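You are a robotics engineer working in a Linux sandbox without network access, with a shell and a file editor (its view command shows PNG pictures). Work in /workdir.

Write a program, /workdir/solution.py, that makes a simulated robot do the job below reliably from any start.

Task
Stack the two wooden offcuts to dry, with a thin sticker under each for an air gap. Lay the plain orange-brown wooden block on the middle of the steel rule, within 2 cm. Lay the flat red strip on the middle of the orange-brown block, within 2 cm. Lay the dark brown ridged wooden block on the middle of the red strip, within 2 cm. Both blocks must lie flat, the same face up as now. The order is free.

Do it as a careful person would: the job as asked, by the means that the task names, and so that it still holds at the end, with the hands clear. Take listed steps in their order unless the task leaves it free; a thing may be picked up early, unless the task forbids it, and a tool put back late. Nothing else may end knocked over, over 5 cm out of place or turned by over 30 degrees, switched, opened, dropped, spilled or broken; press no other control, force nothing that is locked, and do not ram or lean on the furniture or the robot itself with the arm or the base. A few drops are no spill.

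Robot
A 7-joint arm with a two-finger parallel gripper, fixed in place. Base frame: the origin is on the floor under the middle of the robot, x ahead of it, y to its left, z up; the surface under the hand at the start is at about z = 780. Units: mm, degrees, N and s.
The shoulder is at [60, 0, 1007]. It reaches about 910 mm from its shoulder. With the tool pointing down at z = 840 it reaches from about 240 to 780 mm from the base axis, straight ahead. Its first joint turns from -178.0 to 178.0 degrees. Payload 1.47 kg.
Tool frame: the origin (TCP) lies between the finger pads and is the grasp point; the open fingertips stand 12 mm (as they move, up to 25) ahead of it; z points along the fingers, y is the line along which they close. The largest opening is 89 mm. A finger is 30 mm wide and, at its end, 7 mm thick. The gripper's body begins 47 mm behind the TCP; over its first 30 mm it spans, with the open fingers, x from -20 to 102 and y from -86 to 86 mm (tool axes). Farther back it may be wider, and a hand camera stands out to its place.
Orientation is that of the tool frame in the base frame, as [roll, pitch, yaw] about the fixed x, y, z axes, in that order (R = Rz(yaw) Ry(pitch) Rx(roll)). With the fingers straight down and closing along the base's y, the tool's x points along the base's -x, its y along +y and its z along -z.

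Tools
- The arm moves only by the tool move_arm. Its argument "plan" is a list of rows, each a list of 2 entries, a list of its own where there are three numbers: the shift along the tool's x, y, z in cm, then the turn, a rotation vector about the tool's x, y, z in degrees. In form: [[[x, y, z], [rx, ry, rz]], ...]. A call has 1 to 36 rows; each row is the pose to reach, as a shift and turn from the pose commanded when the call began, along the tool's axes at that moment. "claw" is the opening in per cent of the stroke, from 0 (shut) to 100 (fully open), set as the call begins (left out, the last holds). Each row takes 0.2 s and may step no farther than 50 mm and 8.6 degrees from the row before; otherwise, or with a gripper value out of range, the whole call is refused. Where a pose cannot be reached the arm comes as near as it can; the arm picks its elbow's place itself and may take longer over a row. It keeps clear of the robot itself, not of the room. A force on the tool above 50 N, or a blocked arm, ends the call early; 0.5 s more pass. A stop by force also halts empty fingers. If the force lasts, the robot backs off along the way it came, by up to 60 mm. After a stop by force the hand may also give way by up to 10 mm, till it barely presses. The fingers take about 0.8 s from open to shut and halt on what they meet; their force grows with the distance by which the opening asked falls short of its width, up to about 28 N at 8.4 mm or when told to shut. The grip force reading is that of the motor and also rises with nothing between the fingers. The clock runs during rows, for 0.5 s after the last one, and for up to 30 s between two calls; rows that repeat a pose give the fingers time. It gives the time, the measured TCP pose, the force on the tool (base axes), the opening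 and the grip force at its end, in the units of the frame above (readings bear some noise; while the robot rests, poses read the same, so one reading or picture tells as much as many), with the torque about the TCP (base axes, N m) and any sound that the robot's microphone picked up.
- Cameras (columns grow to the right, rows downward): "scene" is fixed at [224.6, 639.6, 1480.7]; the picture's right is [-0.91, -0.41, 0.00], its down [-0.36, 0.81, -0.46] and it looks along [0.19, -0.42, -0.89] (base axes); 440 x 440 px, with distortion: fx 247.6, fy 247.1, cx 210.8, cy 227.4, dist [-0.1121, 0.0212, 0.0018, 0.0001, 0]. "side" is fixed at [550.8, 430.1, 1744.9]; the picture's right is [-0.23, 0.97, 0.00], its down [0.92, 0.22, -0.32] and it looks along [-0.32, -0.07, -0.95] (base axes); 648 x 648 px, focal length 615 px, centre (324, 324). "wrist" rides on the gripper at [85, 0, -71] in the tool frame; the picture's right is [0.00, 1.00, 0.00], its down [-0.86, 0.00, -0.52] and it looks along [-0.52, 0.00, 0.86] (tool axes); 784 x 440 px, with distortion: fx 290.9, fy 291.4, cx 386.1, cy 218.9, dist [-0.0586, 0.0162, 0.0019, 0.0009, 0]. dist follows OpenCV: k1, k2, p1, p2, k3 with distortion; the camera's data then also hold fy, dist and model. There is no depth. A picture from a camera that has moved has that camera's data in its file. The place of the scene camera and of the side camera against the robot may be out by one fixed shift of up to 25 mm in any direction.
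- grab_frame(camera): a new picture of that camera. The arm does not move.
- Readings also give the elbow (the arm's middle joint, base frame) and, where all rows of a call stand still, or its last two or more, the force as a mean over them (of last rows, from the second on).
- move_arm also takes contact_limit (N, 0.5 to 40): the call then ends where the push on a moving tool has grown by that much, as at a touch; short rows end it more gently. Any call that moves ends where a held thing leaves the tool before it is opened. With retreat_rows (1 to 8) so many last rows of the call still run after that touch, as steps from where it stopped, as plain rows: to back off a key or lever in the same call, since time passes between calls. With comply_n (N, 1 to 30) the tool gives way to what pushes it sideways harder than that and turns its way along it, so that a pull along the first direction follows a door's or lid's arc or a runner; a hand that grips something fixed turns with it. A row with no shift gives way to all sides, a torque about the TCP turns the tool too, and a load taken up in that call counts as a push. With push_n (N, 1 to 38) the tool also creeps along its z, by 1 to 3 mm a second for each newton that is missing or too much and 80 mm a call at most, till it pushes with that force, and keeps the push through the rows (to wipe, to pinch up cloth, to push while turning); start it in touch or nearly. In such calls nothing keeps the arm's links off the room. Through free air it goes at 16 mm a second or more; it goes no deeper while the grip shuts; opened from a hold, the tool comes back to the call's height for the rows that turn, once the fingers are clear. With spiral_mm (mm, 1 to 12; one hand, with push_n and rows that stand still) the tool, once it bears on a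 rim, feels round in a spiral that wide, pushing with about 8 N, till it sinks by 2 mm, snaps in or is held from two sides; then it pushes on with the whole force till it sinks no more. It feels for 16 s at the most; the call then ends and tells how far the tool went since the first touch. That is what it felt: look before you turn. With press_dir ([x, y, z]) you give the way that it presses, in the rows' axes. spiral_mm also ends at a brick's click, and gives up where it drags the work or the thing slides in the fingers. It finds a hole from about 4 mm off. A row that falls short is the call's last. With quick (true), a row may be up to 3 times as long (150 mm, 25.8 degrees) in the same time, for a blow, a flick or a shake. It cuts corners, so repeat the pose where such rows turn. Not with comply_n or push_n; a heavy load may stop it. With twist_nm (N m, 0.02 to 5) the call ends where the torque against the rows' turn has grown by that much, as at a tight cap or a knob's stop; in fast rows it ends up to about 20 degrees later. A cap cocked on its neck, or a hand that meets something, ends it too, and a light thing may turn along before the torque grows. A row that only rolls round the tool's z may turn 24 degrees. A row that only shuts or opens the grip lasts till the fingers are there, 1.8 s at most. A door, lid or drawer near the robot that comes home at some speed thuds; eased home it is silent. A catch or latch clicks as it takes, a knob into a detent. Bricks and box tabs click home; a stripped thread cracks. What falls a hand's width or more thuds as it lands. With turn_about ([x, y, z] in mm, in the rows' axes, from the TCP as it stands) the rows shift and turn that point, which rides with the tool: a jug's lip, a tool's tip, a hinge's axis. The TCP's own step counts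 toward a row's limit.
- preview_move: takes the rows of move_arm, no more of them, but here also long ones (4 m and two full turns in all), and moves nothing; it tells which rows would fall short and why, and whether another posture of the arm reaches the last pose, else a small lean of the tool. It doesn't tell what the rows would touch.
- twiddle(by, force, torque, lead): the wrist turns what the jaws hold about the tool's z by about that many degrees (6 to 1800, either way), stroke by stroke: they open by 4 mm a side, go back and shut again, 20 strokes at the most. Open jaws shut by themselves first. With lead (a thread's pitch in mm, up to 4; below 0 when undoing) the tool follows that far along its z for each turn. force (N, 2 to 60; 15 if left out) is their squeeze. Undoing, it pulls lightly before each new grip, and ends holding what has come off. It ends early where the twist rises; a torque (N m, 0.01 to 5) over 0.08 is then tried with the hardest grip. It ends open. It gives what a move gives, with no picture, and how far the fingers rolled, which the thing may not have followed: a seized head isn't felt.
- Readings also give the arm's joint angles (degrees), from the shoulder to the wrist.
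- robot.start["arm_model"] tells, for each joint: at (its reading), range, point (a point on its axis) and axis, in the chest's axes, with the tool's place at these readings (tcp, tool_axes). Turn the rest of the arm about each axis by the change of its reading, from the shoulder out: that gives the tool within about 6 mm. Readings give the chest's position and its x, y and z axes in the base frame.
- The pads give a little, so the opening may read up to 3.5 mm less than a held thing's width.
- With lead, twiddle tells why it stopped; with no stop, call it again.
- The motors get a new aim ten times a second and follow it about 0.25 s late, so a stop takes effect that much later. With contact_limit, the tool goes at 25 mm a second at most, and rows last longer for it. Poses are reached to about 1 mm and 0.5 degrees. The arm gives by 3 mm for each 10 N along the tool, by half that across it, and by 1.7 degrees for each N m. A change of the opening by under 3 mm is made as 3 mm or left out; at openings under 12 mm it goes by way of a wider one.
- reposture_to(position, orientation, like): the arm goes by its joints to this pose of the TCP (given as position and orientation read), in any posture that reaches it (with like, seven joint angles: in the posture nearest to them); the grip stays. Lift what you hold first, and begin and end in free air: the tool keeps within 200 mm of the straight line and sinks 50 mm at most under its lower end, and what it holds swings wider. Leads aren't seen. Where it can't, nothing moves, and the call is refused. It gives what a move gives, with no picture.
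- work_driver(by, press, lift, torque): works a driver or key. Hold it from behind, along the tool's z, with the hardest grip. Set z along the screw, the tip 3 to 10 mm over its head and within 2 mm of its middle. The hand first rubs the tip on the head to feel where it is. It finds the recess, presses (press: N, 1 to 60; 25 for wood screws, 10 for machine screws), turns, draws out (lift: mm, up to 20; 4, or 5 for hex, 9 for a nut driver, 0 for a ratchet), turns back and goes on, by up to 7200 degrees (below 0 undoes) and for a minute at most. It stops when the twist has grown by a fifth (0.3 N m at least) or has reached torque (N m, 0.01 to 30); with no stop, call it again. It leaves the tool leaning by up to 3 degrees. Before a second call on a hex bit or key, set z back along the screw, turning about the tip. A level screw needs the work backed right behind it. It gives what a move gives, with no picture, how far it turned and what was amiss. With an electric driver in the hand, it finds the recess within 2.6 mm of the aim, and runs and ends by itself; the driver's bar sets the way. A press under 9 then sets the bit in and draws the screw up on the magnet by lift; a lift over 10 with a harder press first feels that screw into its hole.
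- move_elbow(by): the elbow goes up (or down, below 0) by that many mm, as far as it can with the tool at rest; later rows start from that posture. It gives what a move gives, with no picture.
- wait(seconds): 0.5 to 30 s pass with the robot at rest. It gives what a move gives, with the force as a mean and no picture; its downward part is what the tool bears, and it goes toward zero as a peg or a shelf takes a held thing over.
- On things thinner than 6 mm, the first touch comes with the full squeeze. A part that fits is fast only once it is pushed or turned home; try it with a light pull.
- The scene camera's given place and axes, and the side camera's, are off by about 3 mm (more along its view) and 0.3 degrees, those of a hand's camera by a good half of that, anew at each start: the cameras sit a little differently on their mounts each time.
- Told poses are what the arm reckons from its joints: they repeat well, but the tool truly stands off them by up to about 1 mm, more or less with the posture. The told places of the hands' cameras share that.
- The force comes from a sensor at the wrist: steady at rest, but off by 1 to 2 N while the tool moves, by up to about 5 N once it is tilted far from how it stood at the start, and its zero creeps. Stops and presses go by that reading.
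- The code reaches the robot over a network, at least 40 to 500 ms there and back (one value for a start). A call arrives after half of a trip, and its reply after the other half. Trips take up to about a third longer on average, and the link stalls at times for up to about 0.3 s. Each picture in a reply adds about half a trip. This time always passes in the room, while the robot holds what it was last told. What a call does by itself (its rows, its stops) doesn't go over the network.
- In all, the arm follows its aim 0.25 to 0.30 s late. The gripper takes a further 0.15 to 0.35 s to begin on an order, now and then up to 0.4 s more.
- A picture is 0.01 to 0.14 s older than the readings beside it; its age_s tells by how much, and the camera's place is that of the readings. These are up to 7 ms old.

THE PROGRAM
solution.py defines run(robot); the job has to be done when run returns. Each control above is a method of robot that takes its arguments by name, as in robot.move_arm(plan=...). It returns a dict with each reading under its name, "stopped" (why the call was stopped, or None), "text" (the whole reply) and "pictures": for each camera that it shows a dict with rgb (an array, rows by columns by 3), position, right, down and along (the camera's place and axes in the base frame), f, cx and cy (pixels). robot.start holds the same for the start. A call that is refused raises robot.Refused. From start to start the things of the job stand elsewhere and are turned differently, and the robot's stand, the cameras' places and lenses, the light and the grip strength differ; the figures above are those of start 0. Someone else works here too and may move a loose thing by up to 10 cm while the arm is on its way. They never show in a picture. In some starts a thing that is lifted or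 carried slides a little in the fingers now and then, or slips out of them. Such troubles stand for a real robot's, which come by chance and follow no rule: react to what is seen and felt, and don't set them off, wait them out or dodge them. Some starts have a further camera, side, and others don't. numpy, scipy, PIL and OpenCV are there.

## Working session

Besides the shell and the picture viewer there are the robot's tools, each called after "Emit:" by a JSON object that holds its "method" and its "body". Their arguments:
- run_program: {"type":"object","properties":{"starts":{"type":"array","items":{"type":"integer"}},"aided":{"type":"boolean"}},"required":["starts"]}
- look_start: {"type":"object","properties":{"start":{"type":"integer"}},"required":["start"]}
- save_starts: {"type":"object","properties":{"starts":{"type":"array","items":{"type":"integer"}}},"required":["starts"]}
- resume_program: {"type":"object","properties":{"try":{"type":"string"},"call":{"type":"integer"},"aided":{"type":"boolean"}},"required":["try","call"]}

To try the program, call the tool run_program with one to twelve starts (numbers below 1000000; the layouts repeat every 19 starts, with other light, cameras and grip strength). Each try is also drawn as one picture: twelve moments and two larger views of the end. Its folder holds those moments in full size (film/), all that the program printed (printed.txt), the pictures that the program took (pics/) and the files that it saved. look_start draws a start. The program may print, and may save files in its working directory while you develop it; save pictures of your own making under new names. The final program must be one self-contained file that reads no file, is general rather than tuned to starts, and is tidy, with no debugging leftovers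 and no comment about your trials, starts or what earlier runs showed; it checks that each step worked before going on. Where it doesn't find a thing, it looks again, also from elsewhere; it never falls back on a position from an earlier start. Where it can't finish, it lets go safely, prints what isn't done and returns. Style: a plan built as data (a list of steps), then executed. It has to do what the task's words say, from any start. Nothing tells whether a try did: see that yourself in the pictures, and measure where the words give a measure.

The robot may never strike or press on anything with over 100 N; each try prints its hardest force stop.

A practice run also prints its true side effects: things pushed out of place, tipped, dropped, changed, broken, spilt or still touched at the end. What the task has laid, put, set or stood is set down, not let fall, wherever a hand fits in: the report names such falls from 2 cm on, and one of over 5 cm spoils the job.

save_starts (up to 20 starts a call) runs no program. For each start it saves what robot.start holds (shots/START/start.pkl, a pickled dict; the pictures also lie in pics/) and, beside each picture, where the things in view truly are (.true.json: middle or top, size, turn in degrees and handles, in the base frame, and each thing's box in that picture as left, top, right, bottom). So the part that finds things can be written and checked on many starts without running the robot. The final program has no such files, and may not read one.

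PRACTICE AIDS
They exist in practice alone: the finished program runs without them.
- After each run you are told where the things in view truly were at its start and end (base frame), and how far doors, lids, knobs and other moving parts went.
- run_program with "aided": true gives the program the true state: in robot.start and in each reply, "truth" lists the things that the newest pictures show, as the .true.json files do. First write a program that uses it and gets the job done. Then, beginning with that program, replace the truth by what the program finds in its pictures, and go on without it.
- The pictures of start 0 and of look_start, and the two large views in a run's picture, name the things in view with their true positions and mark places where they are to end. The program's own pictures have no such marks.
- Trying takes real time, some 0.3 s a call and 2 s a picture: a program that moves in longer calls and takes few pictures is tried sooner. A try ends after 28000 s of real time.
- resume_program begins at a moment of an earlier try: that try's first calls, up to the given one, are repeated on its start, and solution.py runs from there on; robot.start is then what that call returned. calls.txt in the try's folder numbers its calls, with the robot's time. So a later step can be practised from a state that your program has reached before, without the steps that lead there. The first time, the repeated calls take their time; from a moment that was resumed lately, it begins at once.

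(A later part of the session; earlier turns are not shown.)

View /workdir/tmp/m_side0.png

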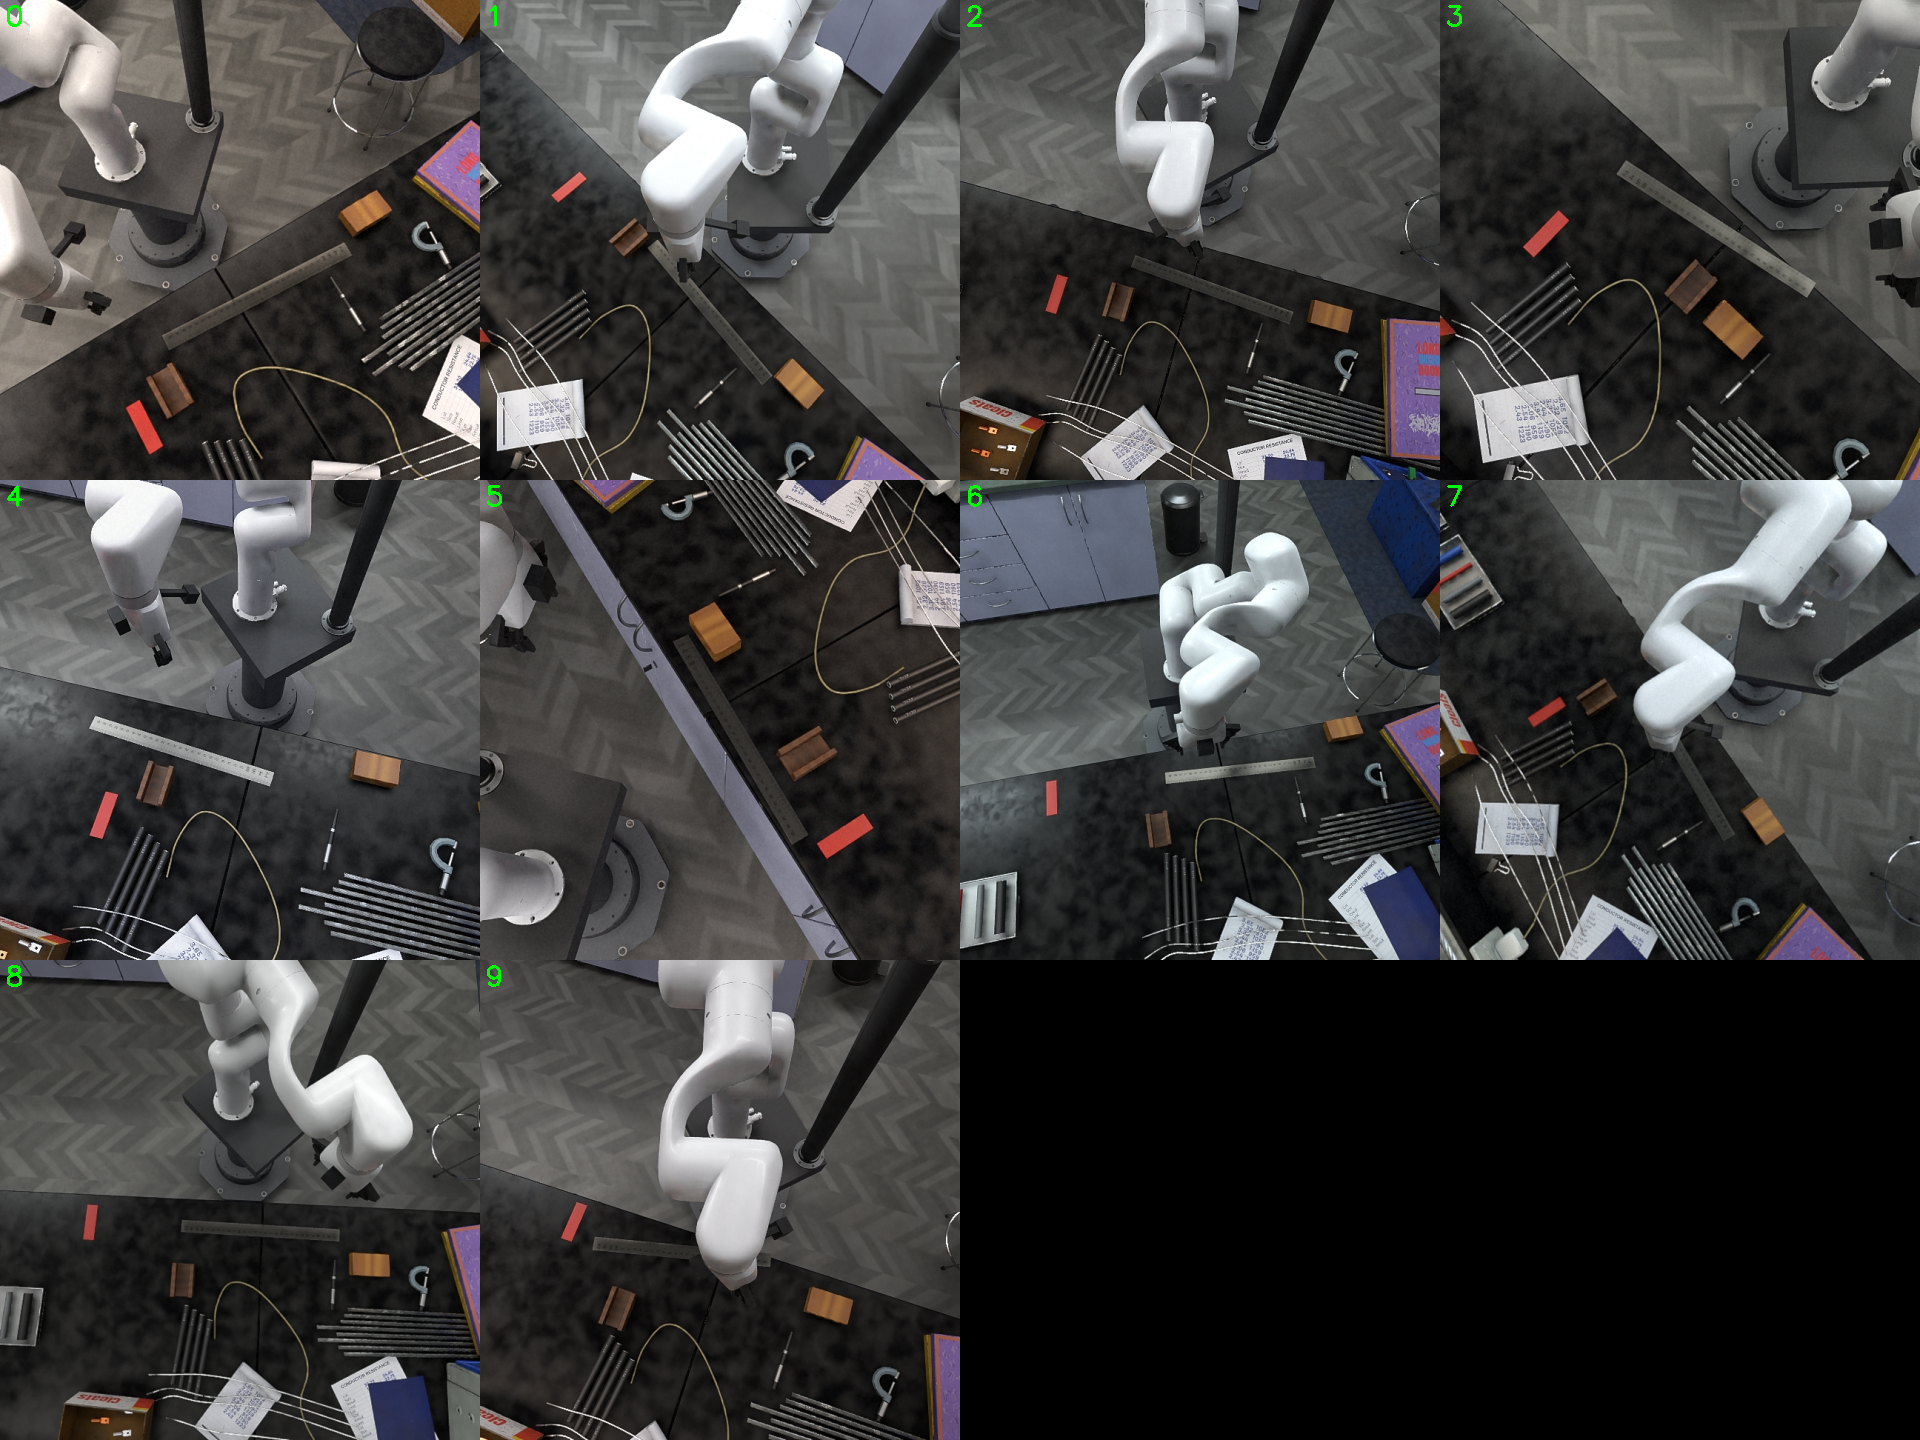

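View /workdir/tmp/m_scene0.png

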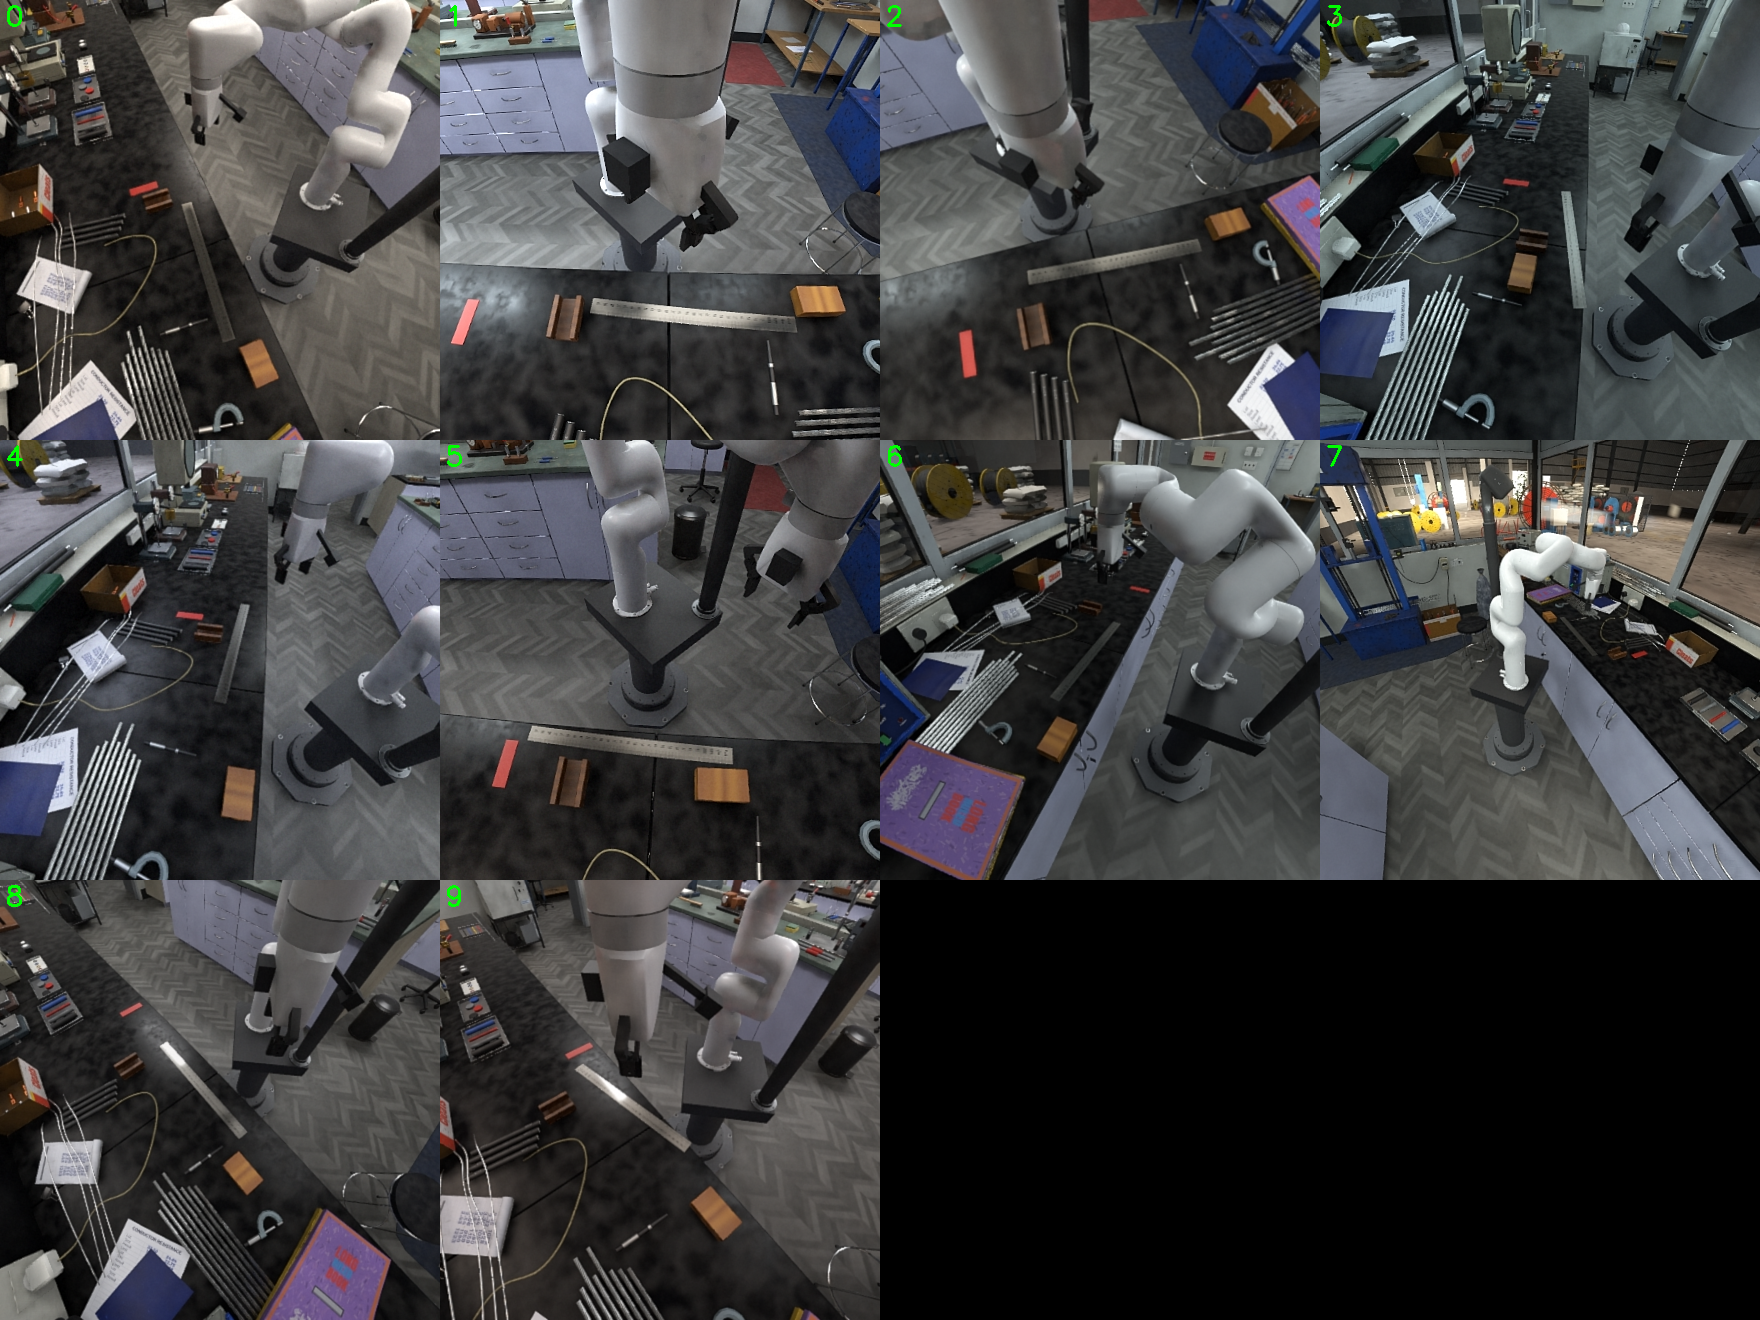

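View /workdir/tmp/m_wrist.png

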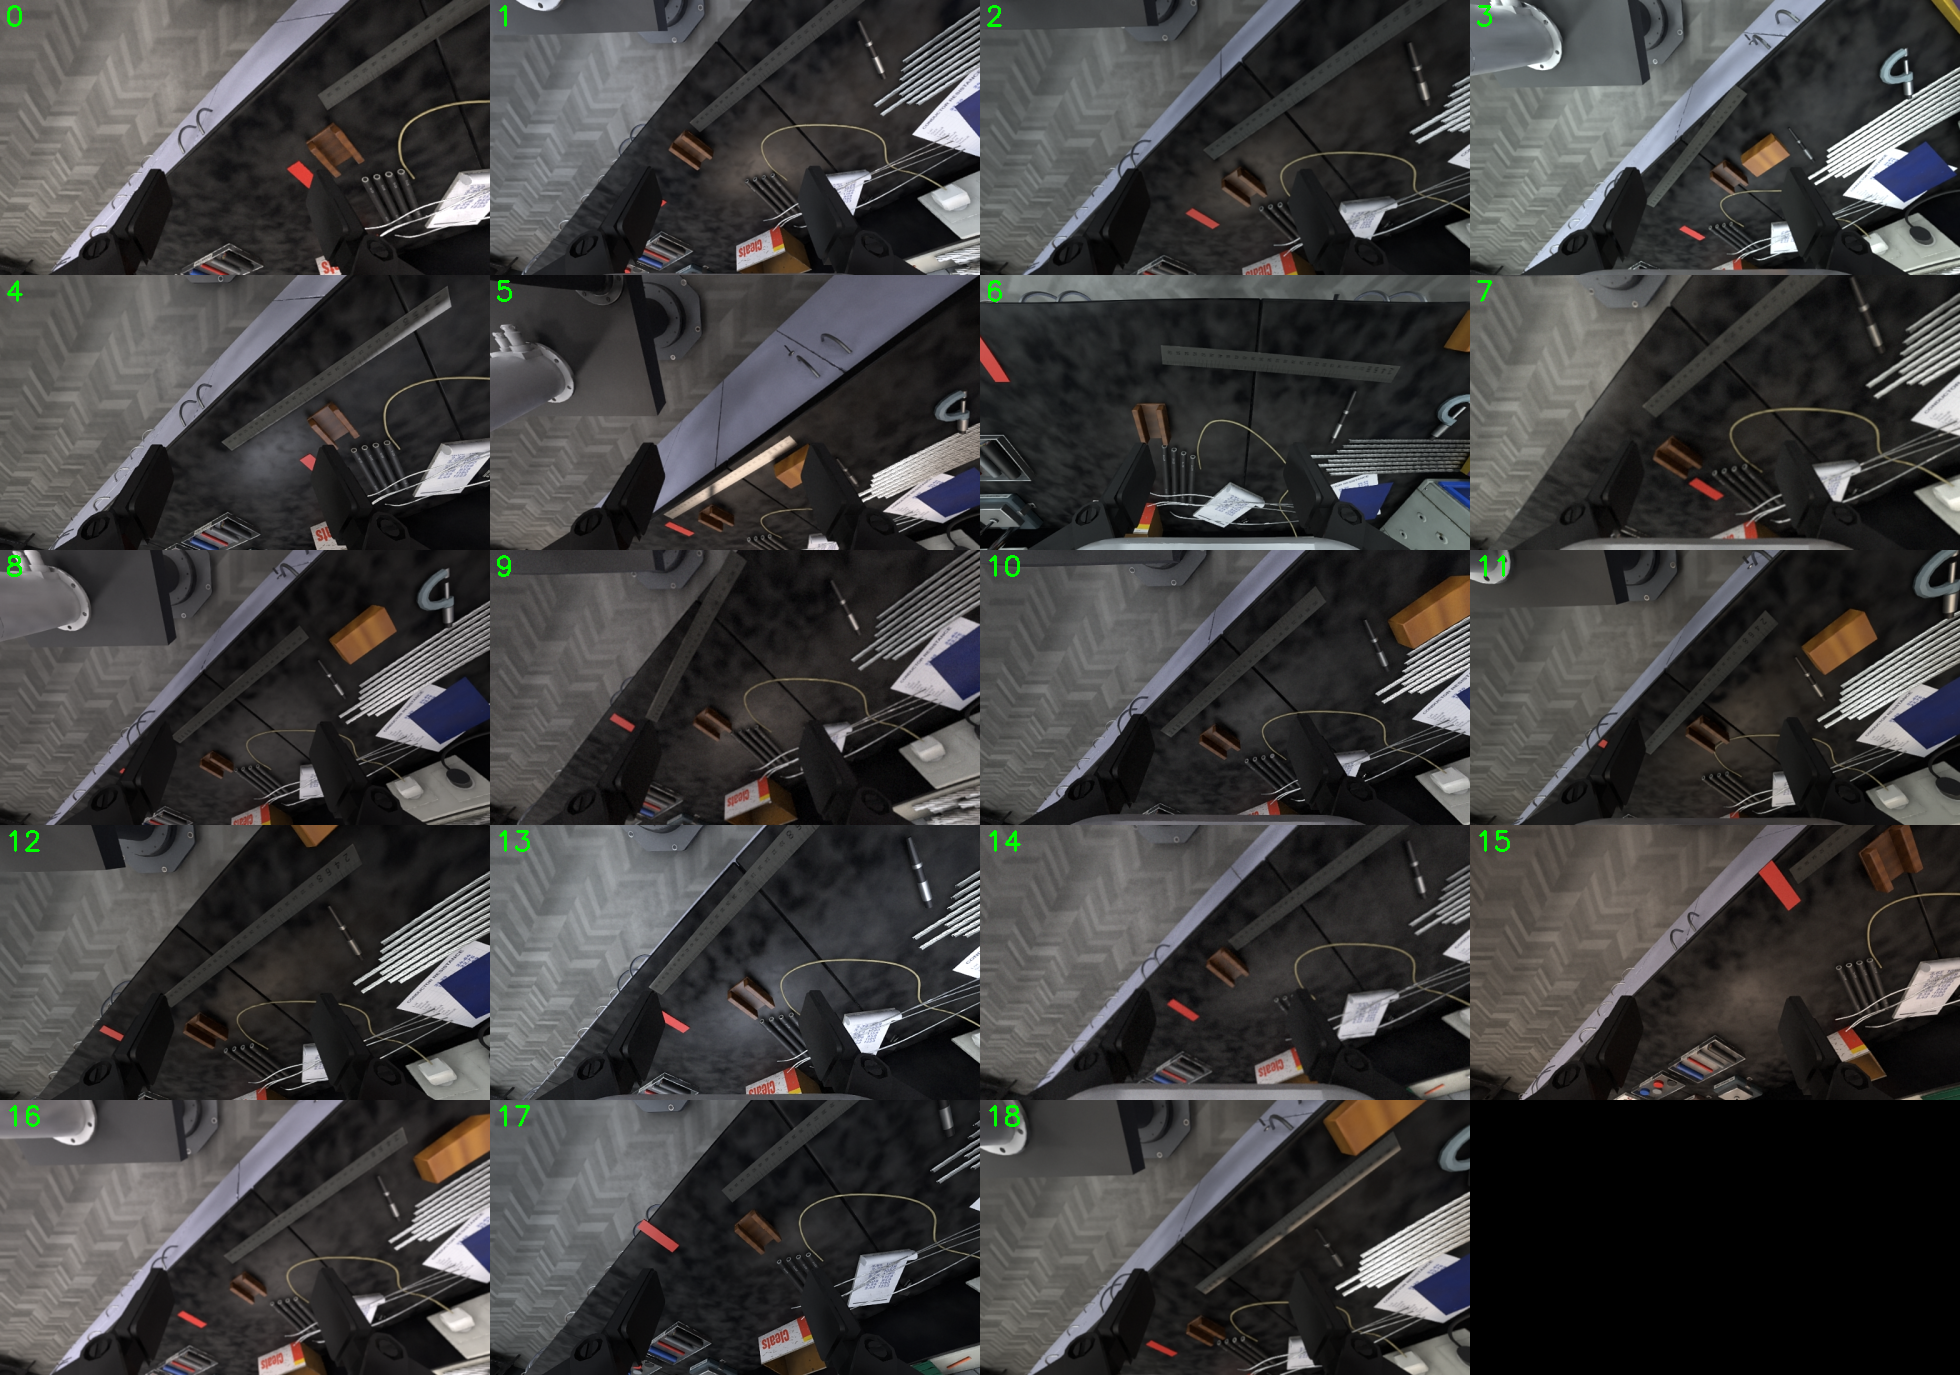

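```bash
cd /workdir; cat > solution.py <<'EOF'
import numpy as np, pickle, time
from scipy.spatial.transform import Rotation as Rot

def down(yaw):
    # tool z down; the camera looks toward heading yaw
    return Rot.from_euler('xyz',[180,0,yaw+180],degrees=True)

class Arm:
    def __init__(s,robot):
        s.r=robot; s.last=robot.start; s.n=0
    @property
    def p(s): return np.array(s.last['position'],float)
    @property
    def R(s): return Rot.from_euler('xyz',s.last['orientation'],degrees=True)
    def rows(s,p,R,step=40,ang=7.5):
        d=s.R.inv().apply(np.array(p)-s.p); rv=(s.R.inv()*R).as_rotvec(degrees=True)
        n=int(max(1,np.ceil(np.linalg.norm(d)/step),np.ceil(np.linalg.norm(rv)/ang)))
        return [[list(map(float,d*k/n/10)),list(map(float,rv*k/n))] for k in range(1,n+1)]
    def go(s,p,R,step=40,**k):
        t=time.time()
        s.last=s.r.move_arm(plan=s.rows(p,R,step),**k); s.show('go %s'%np.round(p,1))
    def grip(s,claw):
        s.last=s.r.move_arm(plan=[[[0,0,0],[0,0,0]]],claw=claw); s.show('grip %s'%claw)
    def show(s,w):
        print('##',s.n,w,list(s.last.get('pictures',{})));print(s.last['text'])
        pickle.dump(s.last,open('r%03d.pkl'%s.n,'wb')); s.n+=1

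def run(robot):
    a=Arm(robot)
    T={t['name']:t for t in robot.start['truth']} if isinstance(robot.start['truth'],list) else robot.start['truth']
    print(T)
    b=np.array(T['wooden block']['centre']); r=np.array(T['steel rule']['centre']); st=np.array(T['insulation strip']['centre']); ts=np.array(T['tag stand']['centre'])
    pv=robot.preview_move(plan=[a.rows([132,800,810],down(135),4000,360)[-1]]); print(pv)
    pv=robot.preview_move(plan=[a.rows([400,400,900],down(45),4000,360)[-1]]); print(pv)
    a.go([r[0],r[1],1080],down(45))
    print(a.last.keys())
    g=robot.grab_frame(camera='wrist'); print(g.keys(), g['text'])
    a.go([st[0],st[1],900],down(45))
    # fingertip lengths, on bare bench
    q=r[:2]+np.array([50,50])
    for claw in (100,85,70,55,45,35,20,0):
        a.go([q[0],q[1],815],down(45),claw=claw)
        a.grip(claw)
        a.go([q[0],q[1],785],down(45),step=2,contact_limit=3)
        a.last=robot.wait(seconds=0.5); a.show('wait')
    a.go([q[0],q[1],900],down(45),claw=100)
EOF
```

```text
(no output)
```

Emit:
{"method": "run_program", "body": {"starts": [0], "aided": true}}

```text
start 0: the program ran to its end; ended at 45 s after 38 calls; force stops 0; side effects: none; picture: runs/002_start0/film.png
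truly, at the start (base frame, mm): wooden block middle [91.0, 605.0, 797.0], turned 45.0 degrees; steel rule middle [323.0, 413.0, 781.0], turned -49.0 degrees; insulation strip middle [636.0, 247.0, 781.0], turned 45.0 degrees; tag stand middle [558.0, 281.0, 795.0], turned 45.0 degrees
truly, at the end (base frame, mm): wooden block middle [91.0, 605.0, 797.0], turned 45.0 degrees; steel rule middle [323.0, 413.0, 781.0], turned -49.0 degrees; insulation strip middle [636.0, 247.0, 781.0], turned 45.0 degrees; tag stand middle [558.0, 281.0, 795.0], turned 45.0 degrees; marker pen middle [301.0, 601.0, 785.0], turned 42.0 degrees; charger lead middle [536.0, 614.0, 785.0]; black cable cutting middle [694.0, 503.0, 788.0], turned 38.0 degrees; black cable cutting middle [701.0, 479.0, 788.0], turned 38.0 degrees; bent wire middle [656.0, 655.0, 795.0], turned 45.0 degrees; black cable cutting middle [708.0, 456.0, 788.0], turned 38.0 degrees; black cable cutting middle [716.0, 433.0, 788.0], turned 38.0 degrees; bent wire middle [672.0, 677.0, 796.0], turned 57.0 degrees; notepad middle [710.0, 659.0, 794.0], turned 9.0 degrees; bent wire middle [679.0, 707.0, 791.0], turned 51.0 degrees; hand micrometer middle [116.0, 745.0, 788.0], turned 33.0 degrees; hand micrometer thimble middle [153.0, 795.0, 789.0], turned to -0.0 degrees (shut 0.0, open 360.0)
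truly, parts that move: hand micrometer thimble turns from 0 (shut) to 360 (open) degrees: -0 at the start, -0 to -0 on the way, -0 at the end
, 1054.0]
out of reach, approached as far as the arm can: row 1 (row 1: joint 1 at its end (1 is at the shoulder); short by 14.0 mm and 2.0 degrees)
joints allow a turn about the tool's z of: [300.0, -40.0]
chest position: [-0.1, 0.0, 1007.0]
chest axes: [[1.0, 0.0, 0.0], [0.0, 1.0, 0.0], [0.0, 0.0, 1.0]]
## 31 grip 0 []
t: 41.1
position: [381.6, 456.5, 805.7]
orientation: [179.6, 0.5, -136.5]
wrist_force: [0.0, 0.2, 0.3]
mean force: [-0.08, 0.31, 0.48]
wrist_torque: [-0.04, 0.01, 0.0]
width: 0.0
finger_force: 22.3
joint angles: [175.4, -80.5, -90.7, 101.3, -81.0, 86.8, -127.0]
elbow: [352.1, 28.9, 1054.0]
joints allow a turn about the tool's z of: [300.0, -40.0]
chest position: [-0.1, 0.0, 1007.0]
chest axes: [[1.0, 0.0, 0.0], [0.0, 1.0, 0.0], [0.0, 0.0, 1.0]]
## 32 go [373. 463. 785.] []
t: 42.6
position: [381.3, 456.3, 804.5]
orientation: [179.6, 0.5, -136.5]
wrist_force: [-0.1, 0.2, 0.8]
wrist_torque: [0.0, -0.03, 0.0]
width: 0.0
finger_force: 22.2
joint angles: [175.4, -80.6, -90.8, 101.4, -81.1, 86.8, -127.0]
elbow: [352.1, 28.9, 1054.0]
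out of reach, approached as far as the arm can: row 3 (row 3: joint 1 at its end (1 is at the shoulder); short by 3.0 mm and 0.0 degrees)
joints allow a turn about the tool's z of: [300.0, -40.0]
chest position: [-0.1, 0.0, 1007.0]
chest axes: [[1.0, 0.0, 0.0], [0.0, 1.0, 0.0], [0.0, 0.0, 1.0]]
stopped in row 4: the force on the tool changed by as much as was asked; the commanded pose now lies on the row's line, as far along as the tool got
## 33 wait []
t: 43.7
position: [381.3, 456.2, 804.5]
orientation: [179.6, 0.5, -136.5]
wrist_force: [-0.1, -0.1, 0.4]
mean force: [0.02, 0.03, 0.51]
wrist_torque: [0.02, -0.02, -0.01]
width: 0.0
finger_force: 22.7
joint angles: [175.4, -80.6, -90.8, 101.4, -81.1, 86.7, -127.0]
elbow: [352.1, 28.9, 1054.0]
chest position: [-0.1, 0.0, 1007.0]
chest axes: [[1.0, 0.0, 0.0], [0.0, 1.0, 0.0], [0.0, 0.0, 1.0]]
## 34 go [373. 463. 900.] []
t: 45.1
position: [381.0, 455.9, 816.0]
orientation: [179.7, 0.6, -136.5]
wrist_force: [-0.1, 0.2, 0.5]
wrist_torque: [-0.04, -0.01, 0.0]
width: 88.7
finger_force: 0.1
joint angles: [175.3, -76.8, -92.0, 101.4, -77.7, 84.9, -127.5]
elbow: [349.0, 28.9, 1071.9]
out of reach, approached as far as the arm can: row 1 (row 1: joint 1 at its end (1 is at the shoulder); short by 20.0 mm and 1.0 degrees)
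joints allow a turn about the tool's z of: [300.0, -40.0]
chest position: [-0.1, 0.0, 1007.0]
chest axes: [[1.0, 0.0, 0.0], [0.0, 1.0, 0.0], [0.0, 0.0, 1.0]]
```

```bash
cd /workdir; ls runs/002_start0 runs/002_start0/pics; grep -v -e '^chest' -e wrist_torque runs/002_start0/printed.txt | cut -c1-700 | head -130; cat runs/002_start0/calls.txt | head -20
```

```text
runs/002_start0:
calls.txt
film
film.png
pics
printed.txt
r000.pkl
r001.pkl
r002.pkl
r003.pkl
r004.pkl
r005.pkl
r006.pkl
r007.pkl
r008.pkl
r009.pkl
r010.pkl
r011.pkl
r012.pkl
r013.pkl
r014.pkl
r015.pkl
r016.pkl
r017.pkl
r018.pkl
r019.pkl
r020.pkl
r021.pkl
r022.pkl
r023.pkl
r024.pkl
r025.pkl
r026.pkl
r027.pkl
r028.pkl
r029.pkl
r030.pkl
r031.pkl
r032.pkl
r033.pkl
r034.pkl
solution.py

runs/002_start0/pics:
000_scene.json
000_scene.png
000_side.json
000_side.png
000_wrist.json
000_wrist.png
004_wrist.json
004_wrist.png
{'wooden block': {'name': 'wooden block', 'centre': [91.0, 605.0, 797.0], 'size': [60.0, 100.0, 35.0], 'yaw': 45.0, 'tilt': 0, 'foot_top_z': [780.0, 815.0]}, 'steel rule': {'name': 'steel rule', 'centre': [323.0, 413.0, 781.0], 'size': [450.0, 34.0, 2.0], 'yaw': -49.0, 'tilt': 0, 'foot_top_z': [780.0, 782.0]}, 'insulation strip': {'name': 'insulation strip', 'centre': [636.0, 247.0, 781.0], 'size': [100.0, 30.0, 3.0], 'yaw': 45.0, 'tilt': 0, 'foot_top_z': [780.0, 783.0]}, 'tag stand': {'name': 'tag stand', 'centre': [558.0, 281.0, 795.0], 'size': [90.0, 60.0, 30.0], 'yaw': 45.0, 'tilt': 0, 'foot_top_z': [780.0, 810.0]}}
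{'stopped': None, 'text': 'would fall short: row 1 (row 1: joint 1 at its end (1 is at the shoulder); short by 388.0 mm and 67.0 degrees; no clear posture reaches the last pose from here)', 'would fall short': 'row 1 (row 1: joint 1 at its end (1 is at the shoulder); short by 388.0 mm and 67.0 degrees; no clear posture reaches the last pose from here)', 'truth': [{'name': 'wooden block', 'centre': [91.0, 605.0, 797.0], 'size': [60.0, 100.0, 35.0], 'yaw': 45.0, 'tilt': 0, 'foot_top_z': [780.0, 815.0]}, {'name': 'steel rule', 'centre': [323.0, 413.0, 781.0], 'size': [450.0, 34.0, 2.0], 'yaw': -49.0, 'tilt': 0, 'foot_top_z': [780.0, 782.0]}, {'name': 'insulation strip', 'centre': [636.0, 247.0,
{'stopped': None, 'text': 'every row is in reach', 'every row is in reach': '', 'truth': [{'name': 'wooden block', 'centre': [91.0, 605.0, 797.0], 'size': [60.0, 100.0, 35.0], 'yaw': 45.0, 'tilt': 0, 'foot_top_z': [780.0, 815.0]}, {'name': 'steel rule', 'centre': [323.0, 413.0, 781.0], 'size': [450.0, 34.0, 2.0], 'yaw': -49.0, 'tilt': 0, 'foot_top_z': [780.0, 782.0]}, {'name': 'insulation strip', 'centre': [636.0, 247.0, 781.0], 'size': [100.0, 30.0, 3.0], 'yaw': 45.0, 'tilt': 0, 'foot_top_z': [780.0, 783.0]}, {'name': 'tag stand', 'centre': [558.0, 281.0, 795.0], 'size': [90.0, 60.0, 30.0], 'yaw': 45.0, 'tilt': 0, 'foot_top_z': [780.0, 810.0]}], 'pictures': {}}
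## 0 go [ 323.  413. 1080.] []
t: 2.7
position: [323.1, 412.7, 1080.5]
orientation: [-179.9, -0.1, -135.1]
wrist_force: [-0.2, -0.2, 0.6]
width: 88.7
finger_force: 0.0
joint angles: [161.6, -14.5, -94.5, 95.2, -14.6, 84.0, -156.3]
elbow: [150.1, 24.9, 1290.2]
joints allow a turn about the tool's z of: [340.0, -40.0]
dict_keys(['stopped', 'text', 'taken', 'truth', 'pictures']) taken
## 1 go [636. 247. 900.] []
t: 5.5
position: [636.2, 248.1, 898.7]
orientation: [179.7, -0.1, -135.0]
wrist_force: [-0.4, -0.1, 0.7]
width: 88.7
finger_force: 0.0
joint angles: [160.8, -58.7, -107.3, 76.9, -55.0, 82.6, -174.5]
elbow: [320.9, -37.1, 1146.0]
joints allow a turn about the tool's z of: [360.0, 0.0]
## 2 go [373. 463. 815.] []
t: 8.0
position: [380.8, 454.7, 815.8]
orientation: [-179.9, 0.4, -135.0]
wrist_force: [-0.1, 0.8, -0.3]
width: 88.7
finger_force: 0.0
joint angles: [175.4, -75.2, -93.1, 101.5, -76.4, 83.9, -129.2]
elbow: [346.9, 30.2, 1079.1]
out of reach, approached as far as the arm can: row 9 (row 9: joint 1 at its end (1 is at the shoulder); short by 12.0 mm and 0.0 degrees)
joints allow a turn about the tool's z of: [300.0, -40.0]
## 3 grip 100 []
t: 8.8
position: [381.5, 454.5, 816.1]
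orientation: [-179.9, 0.4, -134.9]
wrist_force: [-0.2, 0.1, 0.1]
mean force: [-0.04, -0.03, 0.25]
width: 88.7
finger_force: 0.0
joint angles: [175.4, -75.1, -93.1, 101.5, -76.4, 83.9, -129.2]
elbow: [346.9, 30.2, 1079.1]
joints allow a turn about the tool's z of: [300.0, -40.0]
## 4 go [373. 463. 785.] []
t: 10.3
position: [381.1, 454.9, 811.2]
orientation: [-179.9, 0.4, -135.5]
wrist_force: [0.1, 0.0, 0.5]
width: 88.7
finger_force: 0.1
joint angles: [175.4, -77.2, -92.3, 101.6, -78.3, 85.0, -128.3]
elbow: [349.0, 28.9, 1070.0]
out of reach, approached as far as the arm can: row 4 (row 4: joint 1 at its end (1 is at the shoulder); short by 4.0 mm and 0.0 degrees)
joints allow a turn about the tool's z of: [300.0, -40.0]
## 5 wait []
t: 11.4
position: [381.1, 454.9, 811.2]
orientation: [-179.9, 0.5, -135.5]
wrist_force: [0.0, 0.2, 0.4]
mean force: [-0.08, 0.07, 0.51]
width: 88.7
finger_force: 0.1
joint angles: [175.4, -77.2, -92.3, 101.6, -78.3, 85.0, -128.3]
elbow: [349.0, 28.9, 1070.0]
## 6 go [373. 463. 815.] []
t: 12.8
position: [381.1, 454.9, 811.2]
orientation: [-179.9, 0.5, -135.5]
wrist_force: [-0.2, 0.1, 0.4]
width: 76.2
finger_force: 0.1
joint angles: [175.4, -77.2, -92.3, 101.6, -78.3, 85.0, -128.3]
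elbow: [349.0, 28.9, 1070.0]
out of reach, approached as far as the arm can: row 1 (row 1: joint 1 at its end (1 is at the shoulder); short by 12.0 mm and 1.0 degrees)
joints allow a turn about the tool's z of: [300.0, -40.0]
## 7 grip 85 []
t: 13.6
position: [381.2, 454.9, 811.2]
orientation: [-179.9, 0.5, -135.5]
wrist_force: [0.1, -0.1, 0.6]
mean force: [-0.02, 0.06, 0.52]
width: 76.2
finger_force: 0.1
joint angles: [175.4, -77.2, -92.3, 101.6, -78.3, 85.0, -128.3]
elbow: [349.0, 28.9, 1070.0]
joints allow a turn about the tool's z of: [300.0, -40.0]
## 8 go [373. 463. 785.] []
t: 14.9
position: [381.8, 455.0, 807.9]
orientation: [180.0, 0.4, -136.0]
wrist_force: [0.1, -0.1, 0.6]
width: 76.2
finger_force: 0.1
joint angles: [175.4, -78.1, -92.1, 101.4, -79.1, 85.4, -127.8]
elbow: [350.1, 29.2, 1066.1]
out of reach, approached as far as the arm can: row 3 (row 3: joint 1 at its end (1 is at the shoulder); short by 3.0 mm and 0.0 degrees)
joints allow a turn about the tool's z of: [300.0, -40.0]
## 9 wait []
t: 16.0
position: [381.7, 455.0, 807.9]
orientation: [180.0, 0.4, -136.0]
wrist_force: [-0.1, 0.0, 0.6]
mean force: [-0.11, -0.03, 0.51]
width: 76.2
finger_force: 0.1
joint angles: [175.4, -78.1, -92.1, 101.5, -79.0, 85.3, -127.8]
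elbow: [350.1, 29.2, 1066.1]
## 10 go [373. 463. 815.] []
t: 17.4
position: [381.7, 455.0, 809.2]
orientation: [180.0, 0.4, -136.0]
wrist_force: [-0.1, -0.1, 0.5]
width: 61.9
finger_force: 0.0
joint angles: [175.4, -78.0, -92.0, 101.4, -79.0, 85.4, -127.8]
elbow: [350.1, 29.2, 1066.1]
out of reach, approached as far as the arm can: row 1 (row 1: joint 1 at its end (1 is at the shoulder); short by 13.0 mm and 1.0 degrees)
joints allow a turn about the tool's z of: [300.0, -40.0]
## 11 grip 70 []
t: 18.2
position: [381.7, 455.0, 809.2]
orientation: [180.0, 0.4, -136.0]
wrist_force: [-0.1, -0.1, 0.4]
mean force: [0.02, -0.06, 0.54]
width: 61.9
finger_force: 0.1
joint angles: [175.4, -78.0, -92.0, 101.4, -79.0, 85.4, -127.8]
1 0.2 s preview_move
2 0.3 s preview_move
3 2.7 s move_arm
4 2.8 s grab_frame
5 5.5 s move_arm
6 8.0 s move_arm
7 8.8 s move_arm
8 10.3 s move_arm
9 11.4 s wait
10 12.8 s move_arm
11 13.6 s move_arm
12 14.9 s move_arm
13 16.0 s wait
14 17.4 s move_arm
15 18.2 s move_arm
16 19.5 s move_arm
17 20.6 s wait
18 21.9 s move_arm
19 22.8 s move_arm
20 24.1 s move_arm
```

View /workdir/runs/002_start0/film.png

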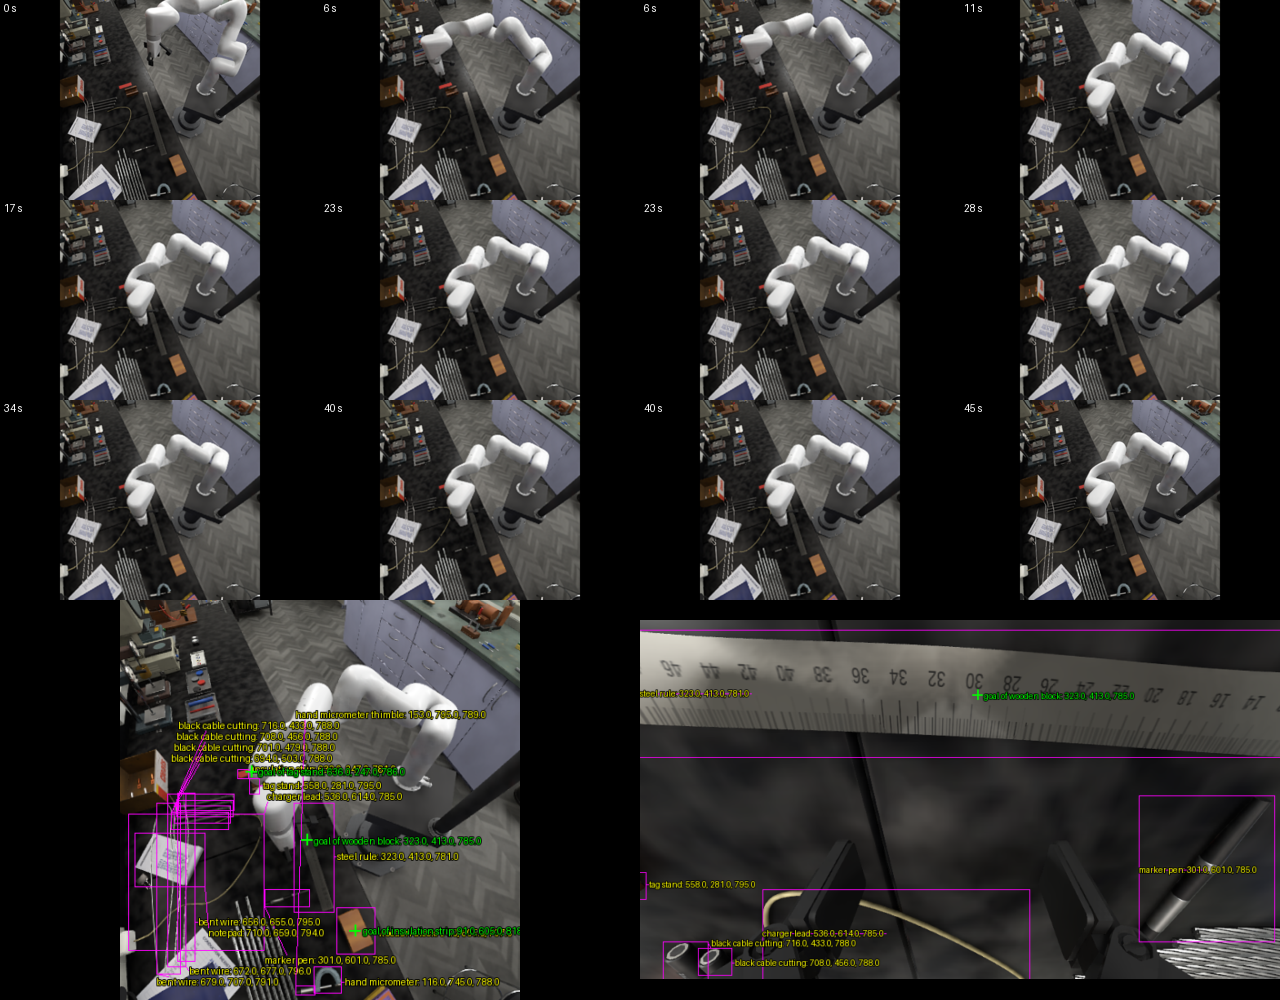

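```bash
cd /workdir; cat > tmp/kin.py <<'EOF'
import numpy as np,pickle
from scipy.spatial.transform import Rotation as Rot
class Kin:
    def __init__(s,start):
        m=start['arm_model']; s.at=np.array(m['at']); s.rng=np.array(m['range'])
        C=np.array(start['chest axes']).T; c=np.array(start['chest position'])
        s.pt=np.array(m['point'])@C.T+c; s.ax=np.array(m['axis'])@C.T; s.ax/=np.linalg.norm(s.ax,axis=1)[:,None]
        s.tcp=C@m['tcp']+c; s.R=C@np.array(m['tool_axes']).T
    def fk(s,q):
        R=np.eye(3);t=np.zeros(3);P=[];A=[]
        for i in range(7):
            P.append(R@s.pt[i]+t);A.append(R@s.ax[i])
            r=Rot.from_rotvec(s.ax[i]*(q[i]-s.at[i]),degrees=True).as_matrix()
            t=t+R@(s.pt[i]-r@s.pt[i]);R=R@r
        return R@s.tcp+t,R@s.R,np.array(P),np.array(A)
if __name__=='__main__':
    np.set_printoptions(precision=2,suppress=True)
    for i in range(19):
        s=pickle.load(open(f'shots/{i}/start.pkl','rb'));print(i,s['joint angles'],s['position'],s['elbow'])
    k=Kin(s)
    for q in ([0]*7,[0,30,0,90,0,60,0],[45,30,0,90,0,60,30]):
        print(q,*k.fk(q),sep='\n')
EOF
python3 tmp/kin.py
```

```text
0 [95.0, -39.7, -63.9, 124.1, -35.9, 78.6, -134.2] [450.3, 107.4, 993.9] [122.0, -164.8, 1247.0]
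1 [62.1, -13.6, 0.7, 111.1, 0.2, 82.5, -117.1] [246.1, 362.6, 1089.4] [51.1, -15.9, 1304.0]
2 [57.2, -17.4, 3.0, 125.9, 0.9, 71.6, -120.1] [250.4, 337.5, 1020.5] [36.9, -29.8, 1302.1]
3 [78.3, -18.1, 0.0, 115.8, 0.0, 82.5, -101.8] [138.1, 375.8, 1086.0] [51.9, -39.9, 1302.0]
4 [72.1, -27.8, -39.9, 127.3, -18.0, 75.3, -139.6] [401.5, 151.1, 1023.5] [61.0, -107.1, 1285.1]
5 [92.9, -18.1, 1.6, 127.3, 0.5, 70.7, -85.7] [28.4, 382.5, 1015.7] [60.8, -41.2, 1301.9]
6 [83.3, 61.1, -120.2, 116.2, 50.2, 100.4, 135.4] [462.8, -5.2, 1036.0] [134.1, 237.1, 1172.0]
7 [59.8, 3.8, 1.0, 105.2, -0.1, 71.0, -119.2] [302.7, 433.5, 1010.5] [95.0, 62.9, 1296.2]
8 [81.7, -16.3, 0.0, 114.7, 0.0, 81.6, -98.3] [117.2, 390.1, 1082.8] [55.1, -31.9, 1303.0]
9 [60.2, -10.5, 0.5, 106.2, 0.1, 84.3, -119.3] [266.9, 368.8, 1101.0] [59.0, -1.2, 1305.0]
10 [54.0, -21.3, 0.3, 125.3, 0.1, 75.9, -125.8] [276.0, 300.5, 1044.9] [25.7, -46.1, 1299.0]
11 [68.5, -11.0, 0.8, 117.3, 0.2, 73.6, -110.8] [208.7, 395.1, 1035.7] [58.0, -3.8, 1305.0]
12 [67.3, 0.5, 2.3, 108.8, 0.0, 70.6, -110.5] [227.8, 449.6, 1012.0] [79.0, 52.2, 1299.0]
13 [50.0, -10.4, 1.1, 118.5, 0.2, 72.0, -129.0] [325.9, 330.4, 1025.3] [58.0, 0.1, 1305.0]
14 [41.4, -11.6, 1.6, 108.1, 0.3, 83.5, -137.0] [364.1, 286.2, 1096.0] [52.9, -3.9, 1305.0]
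15 [93.1, -36.7, -57.6, 111.2, -30.2, 90.4, -138.8] [453.0, 96.0, 1082.3] [111.8, -149.9, 1259.0]
16 [71.3, -20.9, -0.9, 117.8, -0.3, 83.2, -109.5] [185.3, 347.7, 1089.0] [43.0, -52.9, 1299.0]
17 [45.5, 2.4, 1.4, 95.8, -0.1, 81.8, -133.0] [396.1, 358.2, 1078.8] [105.2, 47.0, 1297.8]
18 [73.8, -15.4, -0.7, 125.6, -0.2, 69.9, -106.8] [176.3, 379.2, 1011.3] [53.0, -26.1, 1303.1]
[0, 0, 0, 0, 0, 0, 0]
[ -41.31   -0.1  1889.53]
[[-1. -0. -0.]
 [ 0. -1.  0.]
 [-0.  0.  1.]]
[[  59.8    -0.11 1007.2 ]
 [  59.8    -0.11 1007.2 ]
 [  59.82   -0.15 1300.21]
 [ 112.28   -0.09 1300.18]
 [  34.69   -0.09 1642.65]
 [  34.69   -0.09 1642.65]
 [ -41.32   -0.07 1739.73]]
[[ 0.  0.  1.]
 [ 0.  1.  0.]
 [-0. -0.  1.]
 [ 0.  1. -0.]
 [-0.  0.  1.]
 [ 0.  1. -0.]
 [-0.  0.  1.]]
[0, 30, 0, 90, 0, 60, 0]
[663.13  -0.16 883.77]
[[ 1. -0.  0.]
 [-0. -1.  0.]
 [ 0. -0. -1.]]
[[  59.8    -0.11 1007.2 ]
 [  59.8    -0.11 1007.2 ]
 [ 206.33   -0.18 1260.95]
 [ 251.74   -0.12 1234.69]
 [ 587.13   -0.15 1130.65]
 [ 587.13   -0.15 1130.65]
 [ 663.14   -0.14 1033.57]]
[[ 0.    0.    1.  ]
 [ 0.    1.    0.  ]
 [ 0.5  -0.    0.87]
 [ 0.    1.    0.  ]
 [ 0.87 -0.   -0.5 ]
 [ 0.    1.    0.  ]
 [ 0.    0.   -1.  ]]
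[45, 30, 0, 90, 0, 60, 30]
[486.43 426.47 883.77]
[[ 0.97  0.26 -0.  ]
 [ 0.26 -0.97  0.  ]
 [-0.   -0.   -1.  ]]
[[  59.8    -0.11 1007.2 ]
 [  59.8    -0.11 1007.2 ]
 [ 163.46  103.45 1260.95]
 [ 195.53  135.61 1234.69]
 [ 432.71  372.74 1130.65]
 [ 432.71  372.74 1130.65]
 [ 486.45  426.5  1033.57]]
[[ 0.    0.    1.  ]
 [-0.71  0.71  0.  ]
 [ 0.35  0.35  0.87]
 [-0.71  0.71  0.  ]
 [ 0.61  0.61 -0.5 ]
 [-0.71  0.71  0.  ]
 [-0.    0.   -1.  ]]
```

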